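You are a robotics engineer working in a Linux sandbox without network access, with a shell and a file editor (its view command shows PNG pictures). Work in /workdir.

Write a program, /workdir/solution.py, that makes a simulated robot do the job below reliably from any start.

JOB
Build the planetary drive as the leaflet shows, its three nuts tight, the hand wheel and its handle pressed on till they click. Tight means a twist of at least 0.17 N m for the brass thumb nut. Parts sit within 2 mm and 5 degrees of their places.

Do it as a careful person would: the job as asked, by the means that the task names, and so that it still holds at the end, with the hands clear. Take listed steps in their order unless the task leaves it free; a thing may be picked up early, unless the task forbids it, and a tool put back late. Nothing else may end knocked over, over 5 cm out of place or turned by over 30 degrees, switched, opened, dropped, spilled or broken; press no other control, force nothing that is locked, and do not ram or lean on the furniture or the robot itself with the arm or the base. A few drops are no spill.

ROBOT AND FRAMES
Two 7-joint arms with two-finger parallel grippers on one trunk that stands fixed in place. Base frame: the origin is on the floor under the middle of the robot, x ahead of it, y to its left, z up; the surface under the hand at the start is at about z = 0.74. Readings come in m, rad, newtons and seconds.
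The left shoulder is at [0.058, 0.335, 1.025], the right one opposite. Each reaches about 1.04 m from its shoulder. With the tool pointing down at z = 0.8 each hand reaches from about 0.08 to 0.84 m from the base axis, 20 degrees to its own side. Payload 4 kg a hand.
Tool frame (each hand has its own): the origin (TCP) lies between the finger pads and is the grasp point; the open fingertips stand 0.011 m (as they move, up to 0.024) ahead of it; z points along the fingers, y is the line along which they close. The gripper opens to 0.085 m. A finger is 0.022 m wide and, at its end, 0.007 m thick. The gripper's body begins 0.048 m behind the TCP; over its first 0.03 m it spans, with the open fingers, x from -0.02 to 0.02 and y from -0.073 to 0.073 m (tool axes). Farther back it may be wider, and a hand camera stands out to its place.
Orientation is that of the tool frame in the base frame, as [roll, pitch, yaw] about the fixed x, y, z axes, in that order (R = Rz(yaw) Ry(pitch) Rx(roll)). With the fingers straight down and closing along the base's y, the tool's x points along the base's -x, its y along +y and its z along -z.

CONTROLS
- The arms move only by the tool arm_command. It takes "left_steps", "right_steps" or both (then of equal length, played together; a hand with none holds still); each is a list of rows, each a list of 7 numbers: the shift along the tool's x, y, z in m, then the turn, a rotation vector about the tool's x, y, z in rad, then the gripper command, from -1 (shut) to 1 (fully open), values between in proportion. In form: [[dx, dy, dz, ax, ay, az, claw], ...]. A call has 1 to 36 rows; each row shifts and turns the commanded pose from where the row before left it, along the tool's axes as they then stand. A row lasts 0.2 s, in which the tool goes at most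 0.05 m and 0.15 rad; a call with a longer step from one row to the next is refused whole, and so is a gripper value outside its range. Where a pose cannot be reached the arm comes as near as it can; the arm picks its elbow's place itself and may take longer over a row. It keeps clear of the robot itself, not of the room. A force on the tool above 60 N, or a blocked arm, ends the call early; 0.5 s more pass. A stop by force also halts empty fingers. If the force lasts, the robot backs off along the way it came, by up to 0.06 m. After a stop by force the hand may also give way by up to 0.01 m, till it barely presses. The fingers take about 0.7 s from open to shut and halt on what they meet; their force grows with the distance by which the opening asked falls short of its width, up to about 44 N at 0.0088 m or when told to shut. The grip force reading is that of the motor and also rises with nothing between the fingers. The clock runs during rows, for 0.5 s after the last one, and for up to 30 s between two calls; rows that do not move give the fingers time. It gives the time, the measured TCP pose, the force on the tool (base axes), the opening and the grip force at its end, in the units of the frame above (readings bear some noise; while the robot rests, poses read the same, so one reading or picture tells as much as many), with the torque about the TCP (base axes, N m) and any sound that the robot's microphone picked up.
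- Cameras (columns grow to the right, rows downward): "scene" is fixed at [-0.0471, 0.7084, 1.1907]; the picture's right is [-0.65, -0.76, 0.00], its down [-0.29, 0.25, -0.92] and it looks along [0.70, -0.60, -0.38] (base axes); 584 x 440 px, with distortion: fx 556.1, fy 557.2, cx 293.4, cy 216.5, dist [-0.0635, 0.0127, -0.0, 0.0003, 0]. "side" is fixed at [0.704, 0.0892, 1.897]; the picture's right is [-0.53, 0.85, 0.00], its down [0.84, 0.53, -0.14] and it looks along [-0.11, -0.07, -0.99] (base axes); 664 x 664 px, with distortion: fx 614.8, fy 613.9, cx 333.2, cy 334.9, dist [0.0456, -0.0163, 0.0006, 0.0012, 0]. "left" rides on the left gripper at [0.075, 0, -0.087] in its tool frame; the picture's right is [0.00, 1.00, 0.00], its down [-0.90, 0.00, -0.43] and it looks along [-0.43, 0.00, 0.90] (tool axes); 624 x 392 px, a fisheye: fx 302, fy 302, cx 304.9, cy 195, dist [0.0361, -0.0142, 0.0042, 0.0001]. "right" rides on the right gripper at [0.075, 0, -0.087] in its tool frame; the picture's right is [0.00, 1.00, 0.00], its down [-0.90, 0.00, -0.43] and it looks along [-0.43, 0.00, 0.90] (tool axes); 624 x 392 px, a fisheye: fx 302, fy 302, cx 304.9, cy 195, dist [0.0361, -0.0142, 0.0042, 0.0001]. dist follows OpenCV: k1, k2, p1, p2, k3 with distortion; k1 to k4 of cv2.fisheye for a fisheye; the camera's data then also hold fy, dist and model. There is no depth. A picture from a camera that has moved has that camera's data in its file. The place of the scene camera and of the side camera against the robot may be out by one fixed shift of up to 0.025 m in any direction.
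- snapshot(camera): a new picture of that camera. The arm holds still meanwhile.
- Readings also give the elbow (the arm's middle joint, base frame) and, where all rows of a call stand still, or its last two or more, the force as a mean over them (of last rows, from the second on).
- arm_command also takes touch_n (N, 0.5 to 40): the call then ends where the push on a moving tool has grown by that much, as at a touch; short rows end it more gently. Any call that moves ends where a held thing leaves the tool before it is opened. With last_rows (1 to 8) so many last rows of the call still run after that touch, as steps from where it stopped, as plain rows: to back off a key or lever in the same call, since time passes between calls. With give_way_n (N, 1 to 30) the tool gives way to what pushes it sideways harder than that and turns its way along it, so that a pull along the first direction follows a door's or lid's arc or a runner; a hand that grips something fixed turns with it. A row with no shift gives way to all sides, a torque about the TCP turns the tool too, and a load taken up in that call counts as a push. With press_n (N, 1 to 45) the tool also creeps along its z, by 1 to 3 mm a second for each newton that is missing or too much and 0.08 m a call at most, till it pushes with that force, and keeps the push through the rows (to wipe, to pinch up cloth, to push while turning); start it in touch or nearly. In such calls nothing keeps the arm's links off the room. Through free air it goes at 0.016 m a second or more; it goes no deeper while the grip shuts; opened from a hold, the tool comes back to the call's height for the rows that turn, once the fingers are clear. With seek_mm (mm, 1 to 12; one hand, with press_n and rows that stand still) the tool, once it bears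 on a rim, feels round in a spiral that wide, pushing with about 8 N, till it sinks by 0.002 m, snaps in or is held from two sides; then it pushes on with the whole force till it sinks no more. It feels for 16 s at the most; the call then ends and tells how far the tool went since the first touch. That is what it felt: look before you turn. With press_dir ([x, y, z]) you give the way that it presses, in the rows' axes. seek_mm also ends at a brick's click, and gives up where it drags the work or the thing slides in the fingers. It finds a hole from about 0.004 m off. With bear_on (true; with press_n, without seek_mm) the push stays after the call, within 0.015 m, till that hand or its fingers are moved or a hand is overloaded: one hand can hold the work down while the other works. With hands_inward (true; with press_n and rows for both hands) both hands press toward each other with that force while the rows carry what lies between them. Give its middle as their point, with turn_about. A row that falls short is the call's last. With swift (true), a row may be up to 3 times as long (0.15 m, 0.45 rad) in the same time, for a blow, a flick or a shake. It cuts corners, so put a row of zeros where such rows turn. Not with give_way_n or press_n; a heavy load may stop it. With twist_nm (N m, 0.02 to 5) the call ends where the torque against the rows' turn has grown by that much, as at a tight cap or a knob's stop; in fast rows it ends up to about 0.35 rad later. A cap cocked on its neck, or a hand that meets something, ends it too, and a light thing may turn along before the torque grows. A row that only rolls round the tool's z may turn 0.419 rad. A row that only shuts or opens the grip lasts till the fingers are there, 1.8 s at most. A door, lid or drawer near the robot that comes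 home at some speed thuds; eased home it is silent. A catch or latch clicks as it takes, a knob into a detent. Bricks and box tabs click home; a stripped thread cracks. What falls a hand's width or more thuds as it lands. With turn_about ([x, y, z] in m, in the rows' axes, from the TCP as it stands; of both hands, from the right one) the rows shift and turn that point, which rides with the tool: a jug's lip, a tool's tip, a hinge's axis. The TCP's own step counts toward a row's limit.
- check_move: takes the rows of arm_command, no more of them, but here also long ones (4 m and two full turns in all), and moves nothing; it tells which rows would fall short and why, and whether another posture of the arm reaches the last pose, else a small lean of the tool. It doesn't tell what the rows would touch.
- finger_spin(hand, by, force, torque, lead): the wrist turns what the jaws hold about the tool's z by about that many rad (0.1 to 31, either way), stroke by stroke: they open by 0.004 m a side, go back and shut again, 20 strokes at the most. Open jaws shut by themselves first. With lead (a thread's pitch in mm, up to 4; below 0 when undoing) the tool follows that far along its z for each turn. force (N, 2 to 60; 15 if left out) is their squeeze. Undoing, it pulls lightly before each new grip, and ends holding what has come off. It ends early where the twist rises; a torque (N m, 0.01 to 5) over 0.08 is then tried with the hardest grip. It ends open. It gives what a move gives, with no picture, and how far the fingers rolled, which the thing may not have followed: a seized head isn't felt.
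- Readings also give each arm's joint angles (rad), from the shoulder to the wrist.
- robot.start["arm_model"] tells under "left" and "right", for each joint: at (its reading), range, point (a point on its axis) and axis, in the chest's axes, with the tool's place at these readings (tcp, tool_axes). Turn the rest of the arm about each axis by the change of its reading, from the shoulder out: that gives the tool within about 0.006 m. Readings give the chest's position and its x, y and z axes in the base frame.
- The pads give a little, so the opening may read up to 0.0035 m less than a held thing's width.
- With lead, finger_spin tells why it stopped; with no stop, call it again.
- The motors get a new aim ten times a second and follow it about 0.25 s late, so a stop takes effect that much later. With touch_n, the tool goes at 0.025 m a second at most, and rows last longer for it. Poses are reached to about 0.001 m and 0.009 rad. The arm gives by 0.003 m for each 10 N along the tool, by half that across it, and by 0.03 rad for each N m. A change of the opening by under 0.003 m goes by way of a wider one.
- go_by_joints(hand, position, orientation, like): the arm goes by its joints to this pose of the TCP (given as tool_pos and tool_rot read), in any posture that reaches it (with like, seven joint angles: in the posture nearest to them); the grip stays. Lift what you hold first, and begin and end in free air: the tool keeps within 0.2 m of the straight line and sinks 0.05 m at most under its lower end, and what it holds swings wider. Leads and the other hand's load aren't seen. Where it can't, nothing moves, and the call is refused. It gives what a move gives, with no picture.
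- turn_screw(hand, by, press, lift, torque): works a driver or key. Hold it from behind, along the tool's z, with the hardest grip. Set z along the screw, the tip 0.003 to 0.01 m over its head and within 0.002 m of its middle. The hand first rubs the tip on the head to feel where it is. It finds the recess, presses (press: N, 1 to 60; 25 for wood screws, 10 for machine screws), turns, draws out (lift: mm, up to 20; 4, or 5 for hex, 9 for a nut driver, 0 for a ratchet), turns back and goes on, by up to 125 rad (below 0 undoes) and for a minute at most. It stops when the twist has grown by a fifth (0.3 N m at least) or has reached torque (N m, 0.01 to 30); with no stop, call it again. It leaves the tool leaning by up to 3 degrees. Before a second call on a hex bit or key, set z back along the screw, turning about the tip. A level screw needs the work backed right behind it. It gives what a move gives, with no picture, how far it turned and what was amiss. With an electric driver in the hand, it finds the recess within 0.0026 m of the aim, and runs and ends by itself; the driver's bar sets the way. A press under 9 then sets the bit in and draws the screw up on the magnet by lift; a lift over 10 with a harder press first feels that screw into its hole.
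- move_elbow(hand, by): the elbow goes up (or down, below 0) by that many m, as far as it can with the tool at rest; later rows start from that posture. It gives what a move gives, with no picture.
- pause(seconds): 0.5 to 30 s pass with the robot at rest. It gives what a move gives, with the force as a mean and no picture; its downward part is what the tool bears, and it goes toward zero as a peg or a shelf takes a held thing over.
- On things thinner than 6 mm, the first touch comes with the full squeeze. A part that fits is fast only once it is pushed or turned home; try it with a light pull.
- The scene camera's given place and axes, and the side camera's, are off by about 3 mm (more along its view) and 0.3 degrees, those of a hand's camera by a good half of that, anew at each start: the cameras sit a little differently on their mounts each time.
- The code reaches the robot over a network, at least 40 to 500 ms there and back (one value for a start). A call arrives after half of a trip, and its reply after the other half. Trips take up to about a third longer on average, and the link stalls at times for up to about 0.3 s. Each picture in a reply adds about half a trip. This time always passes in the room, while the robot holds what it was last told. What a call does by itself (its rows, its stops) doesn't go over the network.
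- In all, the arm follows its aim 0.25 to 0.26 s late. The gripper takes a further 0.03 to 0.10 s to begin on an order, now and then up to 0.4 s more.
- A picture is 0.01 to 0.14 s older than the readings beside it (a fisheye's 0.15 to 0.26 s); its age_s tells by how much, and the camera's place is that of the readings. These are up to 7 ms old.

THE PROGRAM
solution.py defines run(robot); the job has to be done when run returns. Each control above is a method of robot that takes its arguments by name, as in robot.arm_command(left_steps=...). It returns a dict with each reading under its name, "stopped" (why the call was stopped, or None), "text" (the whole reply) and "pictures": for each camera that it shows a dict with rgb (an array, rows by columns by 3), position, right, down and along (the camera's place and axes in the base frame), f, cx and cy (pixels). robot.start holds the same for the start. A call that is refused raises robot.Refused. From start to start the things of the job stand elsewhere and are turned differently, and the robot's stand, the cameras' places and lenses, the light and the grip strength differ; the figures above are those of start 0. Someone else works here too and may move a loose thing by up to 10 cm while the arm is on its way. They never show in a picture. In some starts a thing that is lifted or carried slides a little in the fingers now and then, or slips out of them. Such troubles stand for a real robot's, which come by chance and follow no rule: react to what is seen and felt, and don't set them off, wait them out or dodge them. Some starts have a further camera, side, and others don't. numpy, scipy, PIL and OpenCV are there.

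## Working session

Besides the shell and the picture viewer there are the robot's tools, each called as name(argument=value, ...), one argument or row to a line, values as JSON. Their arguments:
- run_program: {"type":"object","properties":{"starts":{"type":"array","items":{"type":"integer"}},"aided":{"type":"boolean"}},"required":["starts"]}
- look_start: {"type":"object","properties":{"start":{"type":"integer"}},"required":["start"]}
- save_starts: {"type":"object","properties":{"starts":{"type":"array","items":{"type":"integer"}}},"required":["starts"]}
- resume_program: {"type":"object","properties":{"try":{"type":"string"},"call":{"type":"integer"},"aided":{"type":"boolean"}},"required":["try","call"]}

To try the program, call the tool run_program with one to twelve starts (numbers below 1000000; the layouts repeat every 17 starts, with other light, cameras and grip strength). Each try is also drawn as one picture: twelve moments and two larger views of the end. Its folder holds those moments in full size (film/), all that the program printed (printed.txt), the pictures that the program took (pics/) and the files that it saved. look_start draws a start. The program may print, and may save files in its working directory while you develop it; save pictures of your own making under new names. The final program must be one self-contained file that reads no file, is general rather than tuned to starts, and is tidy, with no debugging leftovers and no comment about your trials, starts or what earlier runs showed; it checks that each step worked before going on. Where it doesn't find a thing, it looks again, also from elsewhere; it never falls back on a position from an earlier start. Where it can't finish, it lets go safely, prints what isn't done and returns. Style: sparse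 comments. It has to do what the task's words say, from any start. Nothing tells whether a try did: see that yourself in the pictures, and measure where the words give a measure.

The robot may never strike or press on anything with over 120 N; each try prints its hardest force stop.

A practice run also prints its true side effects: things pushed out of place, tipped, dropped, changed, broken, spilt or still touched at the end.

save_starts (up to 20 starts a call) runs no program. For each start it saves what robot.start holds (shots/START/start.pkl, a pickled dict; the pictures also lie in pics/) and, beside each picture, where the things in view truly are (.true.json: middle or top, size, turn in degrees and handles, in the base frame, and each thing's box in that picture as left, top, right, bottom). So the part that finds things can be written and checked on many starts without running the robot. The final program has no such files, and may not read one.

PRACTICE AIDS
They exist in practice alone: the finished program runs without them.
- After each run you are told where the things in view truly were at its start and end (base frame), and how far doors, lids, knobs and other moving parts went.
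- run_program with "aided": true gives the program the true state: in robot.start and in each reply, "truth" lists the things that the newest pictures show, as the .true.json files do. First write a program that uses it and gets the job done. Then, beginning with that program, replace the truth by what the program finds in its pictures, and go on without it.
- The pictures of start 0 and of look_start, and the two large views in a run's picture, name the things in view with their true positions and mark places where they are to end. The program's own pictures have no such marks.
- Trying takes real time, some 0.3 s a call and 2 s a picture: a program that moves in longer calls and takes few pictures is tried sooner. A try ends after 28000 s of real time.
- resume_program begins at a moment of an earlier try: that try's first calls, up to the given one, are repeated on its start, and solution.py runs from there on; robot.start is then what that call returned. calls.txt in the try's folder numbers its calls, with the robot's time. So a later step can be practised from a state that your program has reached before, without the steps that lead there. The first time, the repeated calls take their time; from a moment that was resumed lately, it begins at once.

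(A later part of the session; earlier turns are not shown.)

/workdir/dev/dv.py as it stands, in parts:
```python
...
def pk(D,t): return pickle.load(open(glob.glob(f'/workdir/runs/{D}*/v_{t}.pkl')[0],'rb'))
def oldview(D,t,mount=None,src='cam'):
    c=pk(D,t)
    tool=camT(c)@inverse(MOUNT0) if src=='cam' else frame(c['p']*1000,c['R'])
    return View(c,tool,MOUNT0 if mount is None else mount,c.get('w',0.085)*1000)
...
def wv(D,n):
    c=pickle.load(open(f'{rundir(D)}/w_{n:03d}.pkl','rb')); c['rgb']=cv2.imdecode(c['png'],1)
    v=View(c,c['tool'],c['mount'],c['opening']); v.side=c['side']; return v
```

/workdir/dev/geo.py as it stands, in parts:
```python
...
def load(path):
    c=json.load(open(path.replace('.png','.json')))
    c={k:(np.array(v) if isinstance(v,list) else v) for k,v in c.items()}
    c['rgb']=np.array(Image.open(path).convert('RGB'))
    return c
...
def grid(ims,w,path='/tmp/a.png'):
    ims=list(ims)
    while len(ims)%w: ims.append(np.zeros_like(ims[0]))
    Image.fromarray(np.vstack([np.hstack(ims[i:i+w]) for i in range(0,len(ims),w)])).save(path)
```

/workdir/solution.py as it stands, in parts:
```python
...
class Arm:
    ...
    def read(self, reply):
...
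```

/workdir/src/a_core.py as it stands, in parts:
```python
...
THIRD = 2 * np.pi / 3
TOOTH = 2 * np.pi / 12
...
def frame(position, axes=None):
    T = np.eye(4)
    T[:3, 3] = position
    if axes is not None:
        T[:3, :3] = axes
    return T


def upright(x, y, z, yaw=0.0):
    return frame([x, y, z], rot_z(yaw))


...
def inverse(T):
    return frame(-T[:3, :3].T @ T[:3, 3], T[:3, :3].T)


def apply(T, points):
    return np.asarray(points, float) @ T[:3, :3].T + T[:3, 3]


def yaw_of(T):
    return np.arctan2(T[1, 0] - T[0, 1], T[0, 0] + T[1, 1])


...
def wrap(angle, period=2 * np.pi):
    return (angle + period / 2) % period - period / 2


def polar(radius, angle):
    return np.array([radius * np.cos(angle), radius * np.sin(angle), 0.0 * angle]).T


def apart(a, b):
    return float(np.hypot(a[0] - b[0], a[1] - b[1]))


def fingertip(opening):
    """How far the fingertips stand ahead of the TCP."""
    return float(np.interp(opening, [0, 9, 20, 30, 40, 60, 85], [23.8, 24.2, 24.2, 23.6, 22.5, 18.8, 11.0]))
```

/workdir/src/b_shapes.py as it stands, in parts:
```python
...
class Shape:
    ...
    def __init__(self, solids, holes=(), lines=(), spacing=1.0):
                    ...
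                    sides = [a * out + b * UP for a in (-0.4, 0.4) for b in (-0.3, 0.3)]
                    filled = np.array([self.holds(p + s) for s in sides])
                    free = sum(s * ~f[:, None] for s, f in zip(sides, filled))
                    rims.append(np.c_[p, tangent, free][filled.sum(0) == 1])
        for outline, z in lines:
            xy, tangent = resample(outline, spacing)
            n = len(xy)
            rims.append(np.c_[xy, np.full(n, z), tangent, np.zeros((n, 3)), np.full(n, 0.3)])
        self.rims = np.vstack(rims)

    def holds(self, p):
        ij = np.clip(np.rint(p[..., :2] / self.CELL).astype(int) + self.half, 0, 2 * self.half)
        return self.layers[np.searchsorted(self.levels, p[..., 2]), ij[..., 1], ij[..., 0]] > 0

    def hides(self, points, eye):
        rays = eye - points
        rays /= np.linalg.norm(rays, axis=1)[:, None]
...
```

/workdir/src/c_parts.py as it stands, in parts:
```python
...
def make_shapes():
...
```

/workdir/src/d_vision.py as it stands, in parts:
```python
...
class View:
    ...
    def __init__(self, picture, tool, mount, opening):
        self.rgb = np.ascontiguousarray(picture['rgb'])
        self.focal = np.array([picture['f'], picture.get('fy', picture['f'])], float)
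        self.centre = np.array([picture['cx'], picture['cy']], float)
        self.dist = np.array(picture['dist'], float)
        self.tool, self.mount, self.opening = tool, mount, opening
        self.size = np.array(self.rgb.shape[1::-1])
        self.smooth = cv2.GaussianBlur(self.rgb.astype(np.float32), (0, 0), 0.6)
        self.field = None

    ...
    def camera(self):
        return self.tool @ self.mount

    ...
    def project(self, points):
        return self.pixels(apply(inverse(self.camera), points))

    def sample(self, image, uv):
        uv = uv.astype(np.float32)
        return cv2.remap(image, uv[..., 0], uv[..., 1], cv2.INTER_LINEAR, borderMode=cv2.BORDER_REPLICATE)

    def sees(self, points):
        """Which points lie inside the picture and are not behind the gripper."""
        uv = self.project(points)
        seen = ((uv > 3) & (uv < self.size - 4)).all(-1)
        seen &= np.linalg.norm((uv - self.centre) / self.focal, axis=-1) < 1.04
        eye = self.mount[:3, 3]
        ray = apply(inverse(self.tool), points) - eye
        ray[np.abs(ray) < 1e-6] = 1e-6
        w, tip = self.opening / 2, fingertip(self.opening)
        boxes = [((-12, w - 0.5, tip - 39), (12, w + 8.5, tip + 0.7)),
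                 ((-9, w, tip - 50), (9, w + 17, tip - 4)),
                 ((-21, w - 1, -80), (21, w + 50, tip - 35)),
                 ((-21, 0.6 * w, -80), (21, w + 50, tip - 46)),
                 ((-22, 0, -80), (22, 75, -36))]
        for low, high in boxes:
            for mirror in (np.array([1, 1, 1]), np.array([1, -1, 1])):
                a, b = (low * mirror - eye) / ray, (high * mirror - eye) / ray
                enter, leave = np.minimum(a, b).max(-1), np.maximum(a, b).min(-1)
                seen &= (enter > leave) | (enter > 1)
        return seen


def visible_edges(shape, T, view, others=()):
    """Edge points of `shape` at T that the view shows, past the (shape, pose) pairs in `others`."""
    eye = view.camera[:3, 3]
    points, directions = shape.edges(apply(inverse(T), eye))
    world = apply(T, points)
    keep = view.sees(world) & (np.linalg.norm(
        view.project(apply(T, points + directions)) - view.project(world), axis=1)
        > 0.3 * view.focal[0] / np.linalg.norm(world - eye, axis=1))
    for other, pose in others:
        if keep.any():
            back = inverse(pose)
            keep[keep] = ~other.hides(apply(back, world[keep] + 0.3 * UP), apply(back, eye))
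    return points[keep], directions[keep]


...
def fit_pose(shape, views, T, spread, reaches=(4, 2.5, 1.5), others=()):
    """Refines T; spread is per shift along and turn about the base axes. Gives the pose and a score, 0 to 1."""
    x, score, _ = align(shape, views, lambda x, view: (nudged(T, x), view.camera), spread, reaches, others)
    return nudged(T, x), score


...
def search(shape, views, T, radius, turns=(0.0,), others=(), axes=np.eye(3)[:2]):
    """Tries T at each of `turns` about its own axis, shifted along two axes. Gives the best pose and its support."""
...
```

View /tmp/a.png

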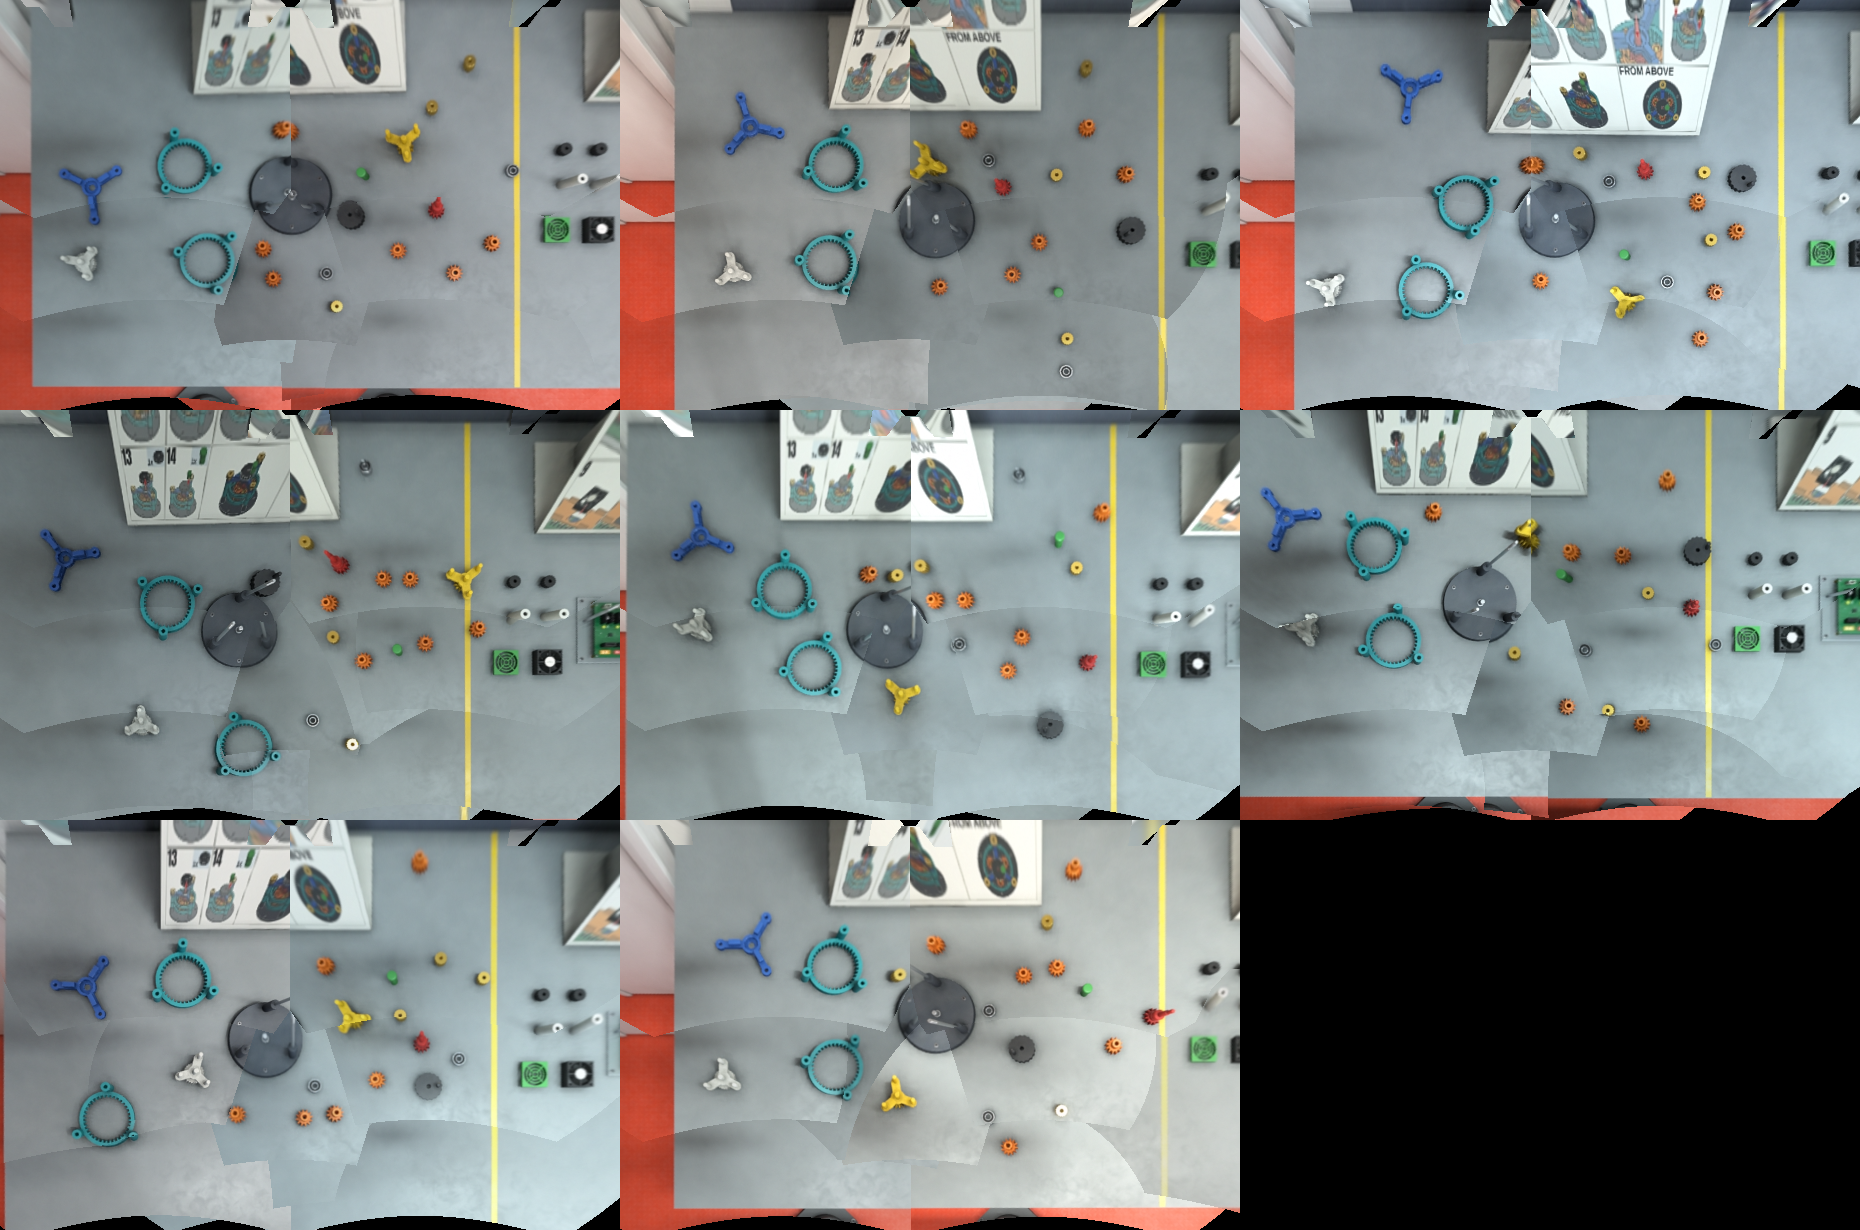

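```bash
cd /workdir && ls runs/005_start0 | grep -v pics | tr '\n' ' '; cat > /tmp/t.py <<'E'
exec(open('/workdir/dev/dv.py').read())
fs=sorted(glob.glob('/workdir/runs/005_start0/v_*_s[01].pkl'))
ims=[pickle.load(open(f,'rb'))['rgb'] for f in fs[:6]]
print(fs[:6]); print(pickle.load(open(fs[0],'rb')).keys())
grid(ims,3)
E
python /tmp/t.py; sed -n 1,200p runs/005_start0/solution.py | tail -60
```

```text
calls.txt film film.png log.txt printed.txt solution.py v_bear_g0.pkl v_bear_g1.pkl v_bear_s0.pkl v_bear_s1.pkl v_bear_s2.pkl v_bridge_g0.pkl v_bridge_g1.pkl v_bridge_s0.pkl v_bridge_s1.pkl v_bridge_s2.pkl v_calleft0.pkl v_calleft1.pkl v_calleft2.pkl v_calleft3.pkl v_calleft4.pkl v_calleft5.pkl v_calleft6.pkl v_calleft7.pkl v_calright0.pkl v_calright1.pkl v_calright2.pkl v_calright3.pkl v_calright4.pkl v_calright5.pkl v_calright6.pkl v_calright7.pkl v_handle_g0.pkl v_handle_g1.pkl v_handle_s0.pkl v_handle_s1.pkl v_handle_s2.pkl v_nut_g0.pkl v_nut_g1.pkl v_nut_s0.pkl v_nut_s1.pkl v_nut_s2.pkl v_planet_g0.pkl v_planet_g1.pkl v_planet_s0.pkl v_planet_s1.pkl v_planet_s2.pkl v_pulcar_g0.pkl v_pulcar_g1.pkl v_pulcar_s0.pkl v_pulcar_s1.pkl v_pulcar_s2.pkl v_ring_g0.pkl v_ring_g1.pkl v_ring_s0.pkl v_ring_s1.pkl v_ring_s2.pkl v_sun_g0.pkl v_sun_g1.pkl v_sun_s0.pkl v_sun_s1.pkl v_sun_s2.pkl v_suncar_g0.pkl v_suncar_g1.pkl v_suncar_s0.pkl v_suncar_s1.pkl v_suncar_s2.pkl v_wheel_g0.pkl v_wheel_g1.pkl v_wheel_s0.pkl v_wheel_s1.pkl v_wheel_s2.pkl ['/workdir/runs/005_start0/v_bear_s0.pkl', '/workdir/runs/005_start0/v_bear_s1.pkl', '/workdir/runs/005_start0/v_bridge_s0.pkl', '/workdir/runs/005_start0/v_bridge_s1.pkl', '/workdir/runs/005_start0/v_handle_s0.pkl', '/workdir/runs/005_start0/v_handle_s1.pkl']
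dict_keys(['position', 'right', 'down', 'along', 'f', 'cx', 'cy', 'fy', 'dist', 'model', 'age_s', 'rgb', 'p', 'R', 'w', 'op', 'oR', 'ow'])
        out=[];Rk=s.R
        for k in range(n):
            out.append([*map(float,Rk.T@d/n),*map(float,rv/n),s.claw]); Rk=Rk@Rot.from_rotvec(rv/n).as_matrix()
        return out
    def still(s,n): return [[0,0,0,0,0,0,s.claw]]*n
    def cmd(s,rows,**kw):
        for k in range(0,len(rows),36):
            o=s.take(s.r.arm_command(**{s.side+'_steps':rows[k:k+36]},**kw))
        return o
    def go(s,p,R,step=0.045,w=None,wait=0,**kw):
        if w is not None: s.claw=w/0.0425-1
        o=s.cmd(s.rows(p,R,step)+s.still(wait),**kw)
        log(s.side,'go',np.round(p,4),'err',np.round((s.p-p)*1000,1),np.round(Rot.from_matrix(s.R@R.T).as_rotvec()*1000),o['stopped'],s.w,s.F)
        return o
    def grip(s,w):
        s.claw=w/0.0425-1; s.cmd(s.still(2)); log('grip',w,s.w,s.o[s.side+'_grip_force'],s.F)
    def snap(s,tag,other=None):
        o=s.r.snapshot(camera=s.side); pic=o['pictures'][s.side]
        pic['p']=s.p; pic['R']=s.R; pic['w']=s.w
        if other: pic['op']=other.p; pic['oR']=other.R; pic['ow']=other.w
        pickle.dump(pic,open(f'v_{tag}.pkl','wb'))
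def run(robot):
    L=Arm(robot,'left'); Rr=Arm(robot,'right')
    B=np.array([0.6617,0.04,0.88])
    for A,O,sg in ((L,Rr,1),(Rr,L,-1)):
        O.go([0.35,-0.4*sg,1.0],DOWN)
        A.go(B-[0.03,0,-0.02],DOWN)
        for k in range(5):
            A.go(B-[0.01,0,0],Rz(-k*1.2)@DOWN,wait=2); A.snap(f'cal{A.side}{k}')
        A.go(B-[0.01,0,0],Rz(-2.4)@DOWN)
        A.go(B-[0.06,0,-0.01],Rz(-1.0)@DOWN,wait=2); A.snap(f'cal{A.side}5')
        A.go(B-[0.07,0,0.03],Ry(-0.45)@DOWN,wait=2); A.snap(f'cal{A.side}6')
        A.go(B-[0.05,0,0.0],Rz(-0.8*sg)@Ry(-0.5)@Rz(0.3*sg)@DOWN,wait=2); A.snap(f'cal{A.side}7')
        A.go([0.45,0.25*sg,1.0],DOWN)
    RP=[('planet',0.5505,-0.1726,0.7505,0,.03),('sun',0.6345,-0.2497,0.772,0,.03),('suncar',0.7559,-0.187,0.771,-0.3,.024),('nut',0.4375,-0.0503,0.748,0,.04),('wheel',0.622,-0.0763,0.745,-0.5,.064),('handle',0.7004,-0.1043,0.754,0,.034),('bear',0.509,-0.032,0.744,0,.04)]
    LP=[('pulcar',0.521,0.4544,0.765,0,.024),('ring',0.541,0.266,0.752,-0.23,.032),('bridge',0.643,0.441,0.7475,0,.028)]
    for H,V,sg,PP in ((Rr,L,1,RP),(L,Rr,-1,LP)):
        H.go([0.45,-0.3*sg,0.95],DOWN)
        P=np.array([0.45,0,0.97])
        V.go([0.45,0.3*sg,0.98],DOWN)
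        RV=Rz(-sg*np.pi/2)@Ry(-np.pi/2-0.1)@Rz(-np.pi)@DOWN
        V.go([0.45,0.2*sg,0.95],Rz(-np.pi/2 if sg<0 else -2.6)@DOWN)
        V.go([0.45,0.2*sg,0.95],Rz(-np.pi/2 if sg<0 else -1.5*np.pi)@DOWN)
        V.go([0.45,0.15*sg,0.92],RV)
        for name,x,y,z,yaw,w in PP:
            R=Rz(yaw)@DOWN; t=tip(w-0.014)
            H.go([x,y,0.85],R,w=w); H.go([x,y,z+t+0.004],R); H.go([x,y,z+t],R); H.grip(0)
            p0=H.p.copy(); H.snap(name+'_g0')
            H.go([x,y,0.85],R,step=0.02,wait=2); H.snap(name+'_g1')
            H.go([0.5,-0.15*sg,0.93],R)
            big=0.06 if name in('ring','bridge') else 0.02 if 'car' in name else 0
            V.go(P+[0,sg*(0.095+big),0]-RV@CAM,RV)
            for k,a in enumerate((0,0.8,1.57)):
                RH=Rx(sg*a)@DOWN
                H.go(P-RH[:,2]*(t+0.005),RH,wait=2); V.snap(f'{name}_s{k}',H)
            H.go([0.5,-0.15*sg,0.93],R)
            H.go([x,y,0.85],R); H.go(p0+[0,0,0.001],R,step=0.02); H.grip(w); H.go([x,y,0.85],R); H.go([0.55,-0.2*sg,0.92],R)
        V.go([0.45,0.2*sg,0.95],Rz(-np.pi/2 if sg<0 else -1.5*np.pi)@DOWN)
        V.go([0.45,0.3*sg,0.95],Rz(-np.pi/2 if sg<0 else -2.6)@DOWN)
        V.go([0.45,0.3*sg,0.95],DOWN)
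```

View /tmp/a.png

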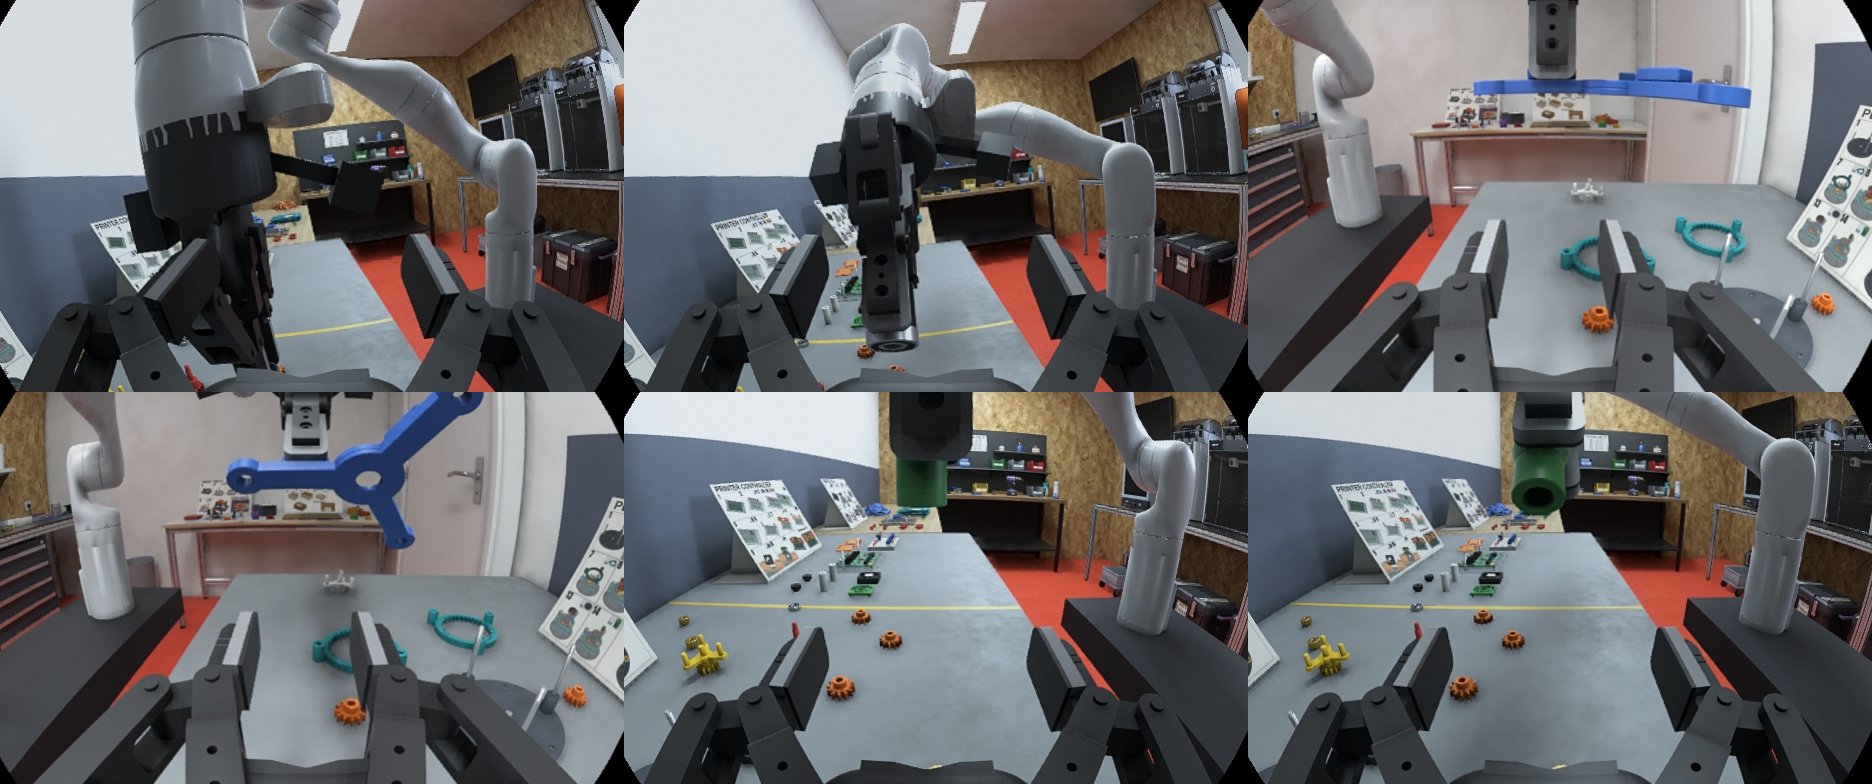

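```bash
cd /workdir && cat > /tmp/t.py <<'E'
exec(open('/workdir/dev/dv.py').read())
def rect(v,T,plane,off,a0,a1,z0,z1,res=0.3):
    A,Z=np.meshgrid(np.arange(a0,a1,res),np.arange(z0,z1,res))
    P=np.stack([A,np.full_like(A,off),Z],-1) if plane=='x' else np.stack([np.full_like(A,off),A,Z],-1)
    im=v.sample(v.rgb,v.project(apply(T,P))); im=((im/255.)**0.55*255).astype(np.uint8)
    for a in range(int(np.ceil(a0/20)*20),a1,20):
        u=int((a-a0)/res); im[::3,u]=(255,0,0); cv2.putText(im,str(a),(u+2,12),0,0.4,(255,255,0))
    for z in range(int(np.ceil(z0/20)*20),z1,20):
        u=int((z-z0)/res); im[u,::3]=(255,0,0); cv2.putText(im,str(z),(2,u+12),0,0.4,(255,255,0))
    return im
c=pk('005','bear_s0'); v=oldview('005','bear_s0'); T=frame(c['op']*1000,c['oR'])
print(apply(inverse(T),v.camera[:3,3]))
a=rect(v,T,'x',0,-90,110,-180,30)
v=oldview('005','bridge_s0'); print(v.opening)
b=rect(v,v.tool,'y',7,-100,100,-180,30)
v=oldview('005','planet_g1'); print(v.opening)
d=rect(v,v.tool,'y',7,-100,100,-180,30)
Image.fromarray(np.hstack([a,b,d])).save('/tmp/a.png')
E
python /tmp/t.py
```

```text
[  60.28426398  170.52371757 -121.76382575]
40.4
15.8
```

View /tmp/a.png

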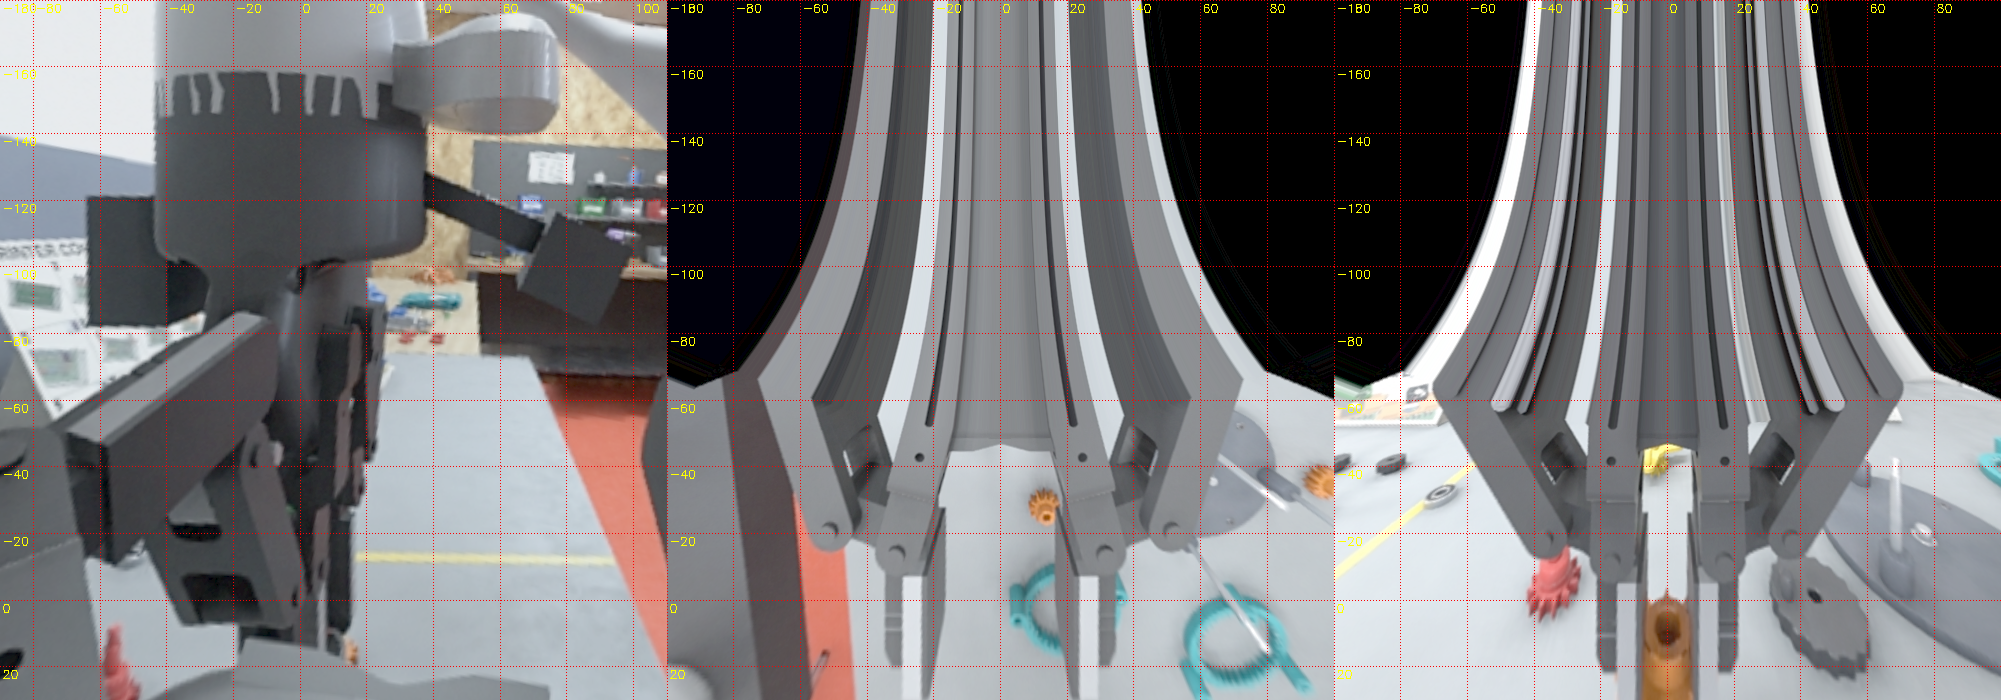

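```bash
cd /workdir
cat > dev/truth.py <<'E'
import json
KIND={'ball bearing':'bearing','pulley carrier':'pulley carrier','sun carrier':'sun carrier','ring gear':'ring','planet gear':'planet','sun gear':'sun','bridge':'bridge'}
def truth(layout):
    out={}
    for f in sorted(glob.glob(f'/workdir/shots/{layout}/pics/*.true.json')):
        for t in json.load(open(f))['things']:
            out[(t['name'],tuple(t['centre']))]=t
    res=[]
    for t in out.values():
        k=KIND.get(t['name'],'nut' if 'nut' in t['name'] else t['name']); c=np.array(t['centre'])*1000; y=np.radians(t['yaw'])
        if 'carrier' in k: y-=np.pi/2; c=c-polar(7.5,y)
        if k=='ring': y+=np.pi/2; c=c-polar(8,y)
        if k=='bridge': y+=np.pi/2; c=c-polar(15.5,y)
        res.append((k,upright(c[0],c[1],740,y)))
    return res
E
cat > /tmp/t.py <<'E'
exec(open('/workdir/dev/dv.py').read()); exec(open('/workdir/dev/truth.py').read())
S=make_shapes()
print([(k,np.round(T[:2,3]),round(np.degrees(yaw_of(T)))) for k,T in truth(0)])
st={}
for s in (17,18,20,23,24,25,27,31):
    vs=[wv(f'006_start{s}',n) for n in range(1,10)]
    X,Y=np.meshgrid(np.arange(900,330,-10.),np.arange(450,-450,-10.),indexing='ij'); P=np.stack([X,Y,np.full_like(X,740)],-1)
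    for v in vs:
        tab=np.median(v.sample(v.smooth,v.project(P))[v.sees(P)],0)
        hsv=cv2.cvtColor((v.smooth/tab).astype(np.float32),cv2.COLOR_RGB2HSV)
        for k,T in truth(s-17):
            if k not in S: continue
            g=np.stack(np.meshgrid(np.arange(-60,60,1.5),np.arange(-60,60,1.5)),-1).reshape(-1,2)
            z={'bearing':7,'pulley carrier':18,'sun carrier':24,'bridge':6,'nut':14}.get(k,9)
            p=np.c_[g,np.full(len(g),z)]; m=np.all([S[k].holds(p+d) for d in ([2,0,0],[-2,0,0],[0,2,0],[0,-2,0],[0,0,0])],0)
            w=apply(T,p[m]); 
            if len(w)==0 or not v.sees(w).all() or np.linalg.norm(v.camera[:3,3]-T[:3,3])>480: continue
            uv=np.rint(v.project(w)).astype(int); c=hsv[uv[:,1],uv[:,0]].copy(); c[:,0]=(c[:,0]+60)%360-60
            st.setdefault(k,[]).append(np.median(c,0))
for k,a in st.items(): print(k,len(a),np.round(np.percentile(a,[1,10,50,90,99],axis=0).T,2).tolist())
E
time python /tmp/t.py
```

```text
[('bearing', array([509., -32.]), 148), ('bearing', array([ 714., -407.]), -123), ('pulley carrier', array([523., 454.]), 80), ('sun carrier', array([ 761., -187.]), 72), ('ring', array([528., 207.]), 76), ('planet', array([ 553., -172.]), 59), ('planet', array([497.,  77.]), 150), ('planet', array([ 507., -287.]), 26), ('ring', array([719., 250.]), 21), ('planet', array([559.,  98.]), -92), ('planet', array([794.,  51.]), 85), ('planet', array([ 568., -364.]), -60), ('sun', array([ 636., -250.]), -54), ('bearing bridge', array([660., 440.]), 94), ('nut', array([ 930., -317.]), 84), ('nut', array([ 840., -241.]), -47)]
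ring 33 [[182.46, 183.02, 183.63, 184.36, 185.91], [0.4, 0.46, 0.57, 0.61, 0.65], [0.8, 0.85, 1.01, 1.08, 1.14]]
planet 142 [[18.92, 20.66, 22.02, 23.21, 25.16], [0.56, 0.65, 0.74, 0.79, 0.8], [1.13, 1.19, 1.33, 1.45, 1.54]]
bearing 47 [[-30.66, -8.01, 204.83, 230.44, 240.59], [0.01, 0.01, 0.02, 0.03, 0.04], [0.52, 0.55, 0.71, 0.86, 0.91]]
pulley carrier 15 [[27.8, 27.96, 30.18, 35.54, 40.9], [0.05, 0.06, 0.07, 0.09, 0.1], [0.82, 1.02, 1.24, 1.36, 1.42]]
sun carrier 24 [[43.26, 44.01, 44.76, 46.2, 48.38], [0.57, 0.66, 0.75, 0.8, 0.8], [1.24, 1.33, 1.4, 1.59, 1.63]]
sun 18 [[1.26, 1.41, 1.68, 2.04, 2.2], [0.65, 0.67, 0.7, 0.73, 0.73], [0.8, 0.94, 1.06, 1.23, 1.25]]
nut 37 [[28.42, 38.6, 39.95, 41.48, 48.1], [0.22, 0.49, 0.59, 0.62, 0.65], [0.95, 1.08, 1.3, 1.64, 1.92]]
real	0m2.534s
user	0m2.467s
sys	0m0.194s
```

```bash
cd /workdir && python - <<'E'
import re
s=open('src/b_shapes.py').read()
s=s.replace("""        self.rims = np.vstack(rims)

""","""        self.rims = np.vstack(rims)
        line = np.arange(-self.radius, self.radius, min(2.5, self.radius / 8))
        xy = np.stack(np.meshgrid(line, line), -1).reshape(-1, 2)
        top = np.max([z * self.holds(np.c_[xy, np.full(len(xy), z - 0.1)]) for z in self.levels], axis=0)
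        self.tops = np.c_[xy, top][top > 0]
        self.hull = np.vstack([self.tops, self.rims[::2, :3]])

""")
open('src/b_shapes.py','w').write(s)
s=open('src/d_vision.py').read()
a=s.index("        w, tip = self.opening / 2, fingertip(self.opening)"); b=s.index("def visible_edges")
s=s[:a]+"""        for low, high in finger_boxes(self.opening):
            a, b = (low - 1 - eye) / ray, (high + 1 - eye) / ray
            enter, leave = np.minimum(a, b).max(-1), np.maximum(a, b).min(-1)
            seen &= (enter > leave) | (enter > 1)
        return seen


"""+s[b:]
open('src/d_vision.py','w').write(s)
s=open('src/a_core.py').read()
s=s.rstrip()+'''


def finger_boxes(opening):
    """The fingers, their links and the palm as boxes (low corner, high corner) in the tool frame."""
    w, tip = opening / 2, fingertip(opening)
    half = np.array([[[-11, w, tip - 38], [11, w + 7.5, tip]],
                     [[-7.5, w + 7, tip - 40], [7.5, w + 14, tip - 4]],
                     [[-19.5, w, -80], [19.5, w + 16, tip - 33]],
                     [[-14, w + 16, -80], [14, w + 37, tip - 37]],
                     [[-14, w, -100], [14, min(w + 50, 78), tip - 55]],
                     [[-14, w, -100], [14, min(w + 62, 78), tip - 70]],
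                     [[-19.5, 0.6 * w, -80], [19.5, w, tip - 45]],
                     [[-20, 0, -100], [20, 45, -47]]])
    return np.vstack([half, np.sort(half * [1, -1, 1], axis=1)])


'''
open('src/a_core.py','w').write(s)
E
cat > src/e_find.py <<'E'
# ---------------------------------------------------------------- finding parts

TABLE = 740.0
SHAPES = make_shapes()
HUES = {'ring': (184, 14), 'planet': (22, 9), 'sun carrier': (45, 8), 'sun': (2, 9), 'bridge': (222, 14),
        'nut': (40, 9), 'handle': (125, 25)}
# Turn after which a part looks the same again; 0 for round ones.
PERIOD = {'base': THIRD, 'bearing': 0, 'pulley carrier': THIRD, 'ring': THIRD, 'planet': TOOTH, 'sun carrier': THIRD,
          'sun': TOOTH, 'bridge': THIRD, 'nut': 0, 'wheel': 2 * np.pi, 'handle': 0}
FLAT = (4, 4, 0, 0, 0, 0.15)


def ramp(value, start, end):
    return np.clip((value - start) / (end - start), 0, 1)


def tint(view):
    """Hue, saturation and brightness of each pixel, with the grey of the table taken as white."""
    if view.tint is None:
        rgb = view.smooth[:250, 60:-60].reshape(-1, 3)[::7] + 1
        grey = rgb[(np.ptp(rgb, axis=1) < 0.3 * rgb.max(1)) & (rgb.max(1) > 70)]
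        view.tint = cv2.cvtColor(view.smooth / np.median(grey if len(grey) else rgb, axis=0), cv2.COLOR_RGB2HSV)
    return view.tint


def likeness(kind, view):
    """Per pixel, how much it looks like that kind of part."""
    hue, saturation, value = np.moveaxis(tint(view), 2, 0)
    if kind in HUES:
        middle, width = HUES[kind]
        return np.exp(-(wrap(hue - middle, 360) / width) ** 4) * ramp(saturation, *(0.1, 0.3) if kind == 'nut' else (0.2, 0.4))
    if kind in ('base', 'wheel'):
        return ramp(value, 0.95, 0.6) * ramp(saturation, 0.35, 0.25)
    busy = np.abs(value - cv2.GaussianBlur(value, (0, 0), 3.0))
    plain = cv2.erode(ramp(saturation, 0.3, 0.2), np.ones((5, 5)))
    return ramp(cv2.GaussianBlur(busy, (0, 0), 1.5), 0.015, 0.07) * plain


def clarity(view, points):
    """How well a view shows things on the table at these points: best from near and from above."""
    ray = view.camera[:3, 3] - points
    distance = np.linalg.norm(ray, axis=-1)
    return view.sees(points) * (np.maximum(ray[..., 2], 0) / distance) ** 3 * 300 / distance


def locate(kind, views, T, radius, others=(), any_turn=True):
    """Looks for the upright part within `radius` of T. Gives its pose and a score, 0 to 1."""
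    shape, period = SHAPES[kind], PERIOD[kind]
    turns = np.arange(0, period, 5 / shape.radius if period > 1 else 0.13) if period and any_turn else (0.0,)
    if kind == 'wheel' and any_turn:
        T, radius = search(shape, views, T, radius, others=others)[0], 1.0
    T, support = search(shape, views, T, radius, turns, others)
    if support <= 0:
        return T, 0.0
    return fit_pose(shape, views, T, FLAT if period else FLAT[:2] + (0,) * 4, (3, 1.5), others)


def colour_match(kind, views, T):
    points = apply(T, SHAPES[kind].tops)
    found = np.concatenate([v.sample(likeness(kind, v), v.project(points)[None])[0][v.sees(points)] for v in views])
    return found.mean() if len(found) else 0.0


class Chart:
    """The views laid over the table, seen from above."""
    CELL = 2.0

    def __init__(self, views, low, high):
        self.views = views
        xy = np.meshgrid(*(np.arange(a, b, self.CELL) for a, b in zip(low, high)), indexing='ij')
        self.points = np.dstack([*xy, np.full_like(xy[0], TABLE + 10)])
        self.pixels = [v.project(self.points) for v in views]
        coarse = self.points[::3, ::3]
        self.weights = np.array([cv2.resize(cv2.erode(clarity(v, coarse), np.ones((3, 3))), xy[0].shape[::-1])
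                                 for v in views]) ** 2
        self.open = np.ones(xy[0].shape, bool)

    def close(self, centre, radius):
        self.open &= np.linalg.norm(self.points[..., :2] - centre[:2], axis=2) > radius

    def peaks(self, kind):
        """Places that have the part's colour and size, the likeliest first."""
        shape = SHAPES[kind]
        seen = sum(w * v.sample(likeness(kind, v), uv) for v, uv, w in zip(self.views, self.pixels, self.weights))
        seen /= self.weights.sum(0) + 1e-3
        line = np.arange(-(shape.radius // self.CELL) - 8, shape.radius // self.CELL + 9) * self.CELL
        r = np.hypot(*np.meshgrid(line, line))
        counts, ends = np.histogram(np.linalg.norm(shape.tops[:, :2], axis=1), np.arange(0, shape.radius + 4, 4))
        inside = np.interp(r, ends[1:] - 2, counts / (ends[1:] - 2), right=0)
        around = (r > shape.radius + 6) & (r < shape.radius + 14)
        match = cv2.filter2D(seen, -1, inside / inside.sum() - 0.7 * around / around.sum())
        tops = (match == cv2.dilate(match, np.ones((11, 11)))) & (match > 0.15)
        for i in np.argsort(-match[tops]):
            if self.open[tops][i]:
                yield self.points[tops][i]

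    def find(self, kind, count):
        """Poses of up to `count` parts of this kind; their places are closed to later searches."""
        found = []
        for place in self.peaks(kind):
            views = sorted(self.views, key=lambda v: -clarity(v, place + polar(0.7 * SHAPES[kind].radius, np.arange(6))).mean())[:3]
            T, score = locate(kind, views, upright(*place[:2], TABLE), 9 + 0.1 * SHAPES[kind].radius)
            found.append((score, colour_match(kind, views, T), T))
            if len(found) > count + 2: break
        return found


E
sed -i 's/        self.field = None/        self.field = self.tint = None/' src/d_vision.py
cat > /tmp/t.py <<'E'
exec(open('/workdir/dev/dv.py').read()); exec(open('/workdir/dev/truth.py').read()); KIND['bearing bridge']='bridge'
import time
for s in map(int,sys.argv[1:]):
    vs=[wv(f'006_start{s}',n) for n in range(1,10)]
    t=time.time(); ch=Chart(vs,(280,-560),(1020,600)); print('start',s,round(time.time()-t,1))
    tr=truth(s-17)
    for kind,n in (('base',1),('ring',2),('bridge',1),('sun carrier',1),('planet',6),('sun',1),('handle',1),('nut',3),('wheel',1),('pulley carrier',1),('bearing',2)):
        t=time.time(); f=ch.find(kind,n); out=''
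        for sc,cm,T in f:
            d=min([apart(T[:3,3],G[:3,3]) for k,G in tr if k==kind]+[999])
            out+=f' | {sc:.2f} {cm:.2f} '+(f'd{d:.0f}' if d<15 else f'({T[0,3]:.0f},{T[1,3]:.0f})')
        print(f'{kind[:7]:7} {time.time()-t:.0f}s',out)
        for sc,cm,T in sorted(f,key=lambda a:-a[0]*a[1])[:n]:
            ch.close(T[:3,3],SHAPES[kind].radius*(1.05 if kind in('base','wheel') else .8)+8)
        if kind=='base':
            b=T[:3,3]; P=ch.points; ch.open&=~((P[...,0]>b[0]+200)&(P[...,1]<b[1]+200)&(P[...,1]>b[1]-240))
E
time python /tmp/t.py 17 25
```

```text
start 17 0.4
base    3s  | 0.34 0.77 (665,41) | 0.17 0.45 (1013,276) | 0.08 0.60 (661,-52) | 0.10 0.39 (608,494)
ring    4s  | 0.31 0.91 d1 | 0.30 0.83 d2 | 0.11 0.18 (816,226) | 0.05 0.08 (790,331) | 0.11 0.26 (739,223)
bridge  1s  | 0.33 0.94 d2
sun car 1s  | 0.42 0.97 d5 | 0.12 0.20 (762,-410) | 0.12 0.16 (964,-410) | 0.12 0.21 (674,-413)
planet  1s  | 0.47 0.92 d3 | 0.47 0.93 d4 | 0.48 0.94 d4 | 0.33 0.86 d2 | 0.36 0.83 d5 | 0.34 0.78 d5
sun     1s  | 0.46 0.93 d5 | 0.15 0.45 (608,560) | 0.07 0.63 (570,555) | 0.07 0.69 (488,562)
handle  0s  | 0.46 0.77 (701,-107) | 0.44 0.90 (575,-485) | 0.35 0.38 (608,-496) | 0.38 0.88 (577,-497)
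nut     1s  | 0.50 0.98 d9 | 0.40 0.81 d8 | 0.49 0.90 (437,-53) | 0.19 0.41 (976,-405) | 0.17 0.24 (870,-418) | 0.18 0.14 (729,-422)
wheel   1s  | 0.35 0.79 (591,-567) | 0.44 0.97 (620,-79) | 0.24 0.60 (888,-554) | 0.16 0.83 (923,251)
pulley  1s  | 0.26 0.87 (590,-545) | 0.43 0.86 d4 | 0.26 0.79 (877,-556) | 0.16 0.50 (762,-511)
bearing 0s  | 0.43 0.95 d4 | 0.46 0.59 d6 | 0.40 0.99 (756,-515) | 0.35 0.95 (606,-566) | 0.22 0.84 (703,-547)
start 25 0.4
base    3s  | 0.64 0.74 (666,139) | 0.07 0.36 (769,486) | 0.03 0.41 (748,512) | 0.23 0.33 (996,374)
ring    4s  | 0.65 0.99 d3 | 0.68 0.98 d2 | 0.14 0.33 (679,350) | 0.22 0.27 (867,348) | 0.16 0.14 (815,455)
bridge  1s  | 0.56 0.96 d2
sun car 1s  | 0.45 0.98 d1 | 0.11 0.37 (819,-320) | 0.13 0.31 (729,-312) | 0.12 0.35 (643,-320)
planet  1s  | 0.58 0.99 d2 | 0.59 0.99 d3 | 0.50 0.98 d3 | 0.56 0.99 d2 | 0.65 0.98 d2 | 0.63 0.97 d2 | 0.22 0.91 (891,-512) | 0.35 0.47 (863,-559)
sun     0s  | 0.59 0.96 d3
handle  0s  | 0.57 0.94 (717,-31) | 0.31 0.21 (613,-405) | 0.43 0.87 (573,-374) | 0.36 0.42 (572,-407)
nut     0s  | 0.69 1.00 (684,-196) | 0.55 0.97 d1 | 0.67 0.97 d3 | 0.00 0.40 (734,-322) | 0.32 0.37 (574,-323) | 0.17 0.24 (989,-321)
wheel   1s  | 0.63 0.93 (771,-294) | 0.39 0.84 (592,-481) | 0.16 0.59 (609,452) | 0.23 0.42 (991,377)
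pulley  1s  | 0.27 0.93 (601,-473) | 0.56 0.89 d3 | 0.30 0.68 (867,-475) | 0.17 0.54 (766,-484)
bearing 0s  | 0.54 0.98 d2 | 0.59 0.74 d1 | 0.38 0.99 (757,-415) | 0.34 0.98 (751,-472) | 0.15 0.67 (692,-435)
real	0m26.692s
user	0m26.865s
sys	0m0.347s
```

```bash
cd /workdir && cat > /tmp/t.py <<'E'
exec(open('/workdir/dev/dv.py').read()); import geo
a=geo.load('shots/0/pics/000_side.png'); b=geo.load('shots/0/pics/000_scene.png')
v=wv('006_start17',8)
Image.fromarray(np.hstack([a['rgb'],np.vstack([b['rgb'],np.zeros((224,584,3),np.uint8)]),np.vstack([v.rgb,np.zeros((272,624,3),np.uint8)])])).save('/tmp/a.png')
E
python /tmp/t.py
```

```text
(no output)
```

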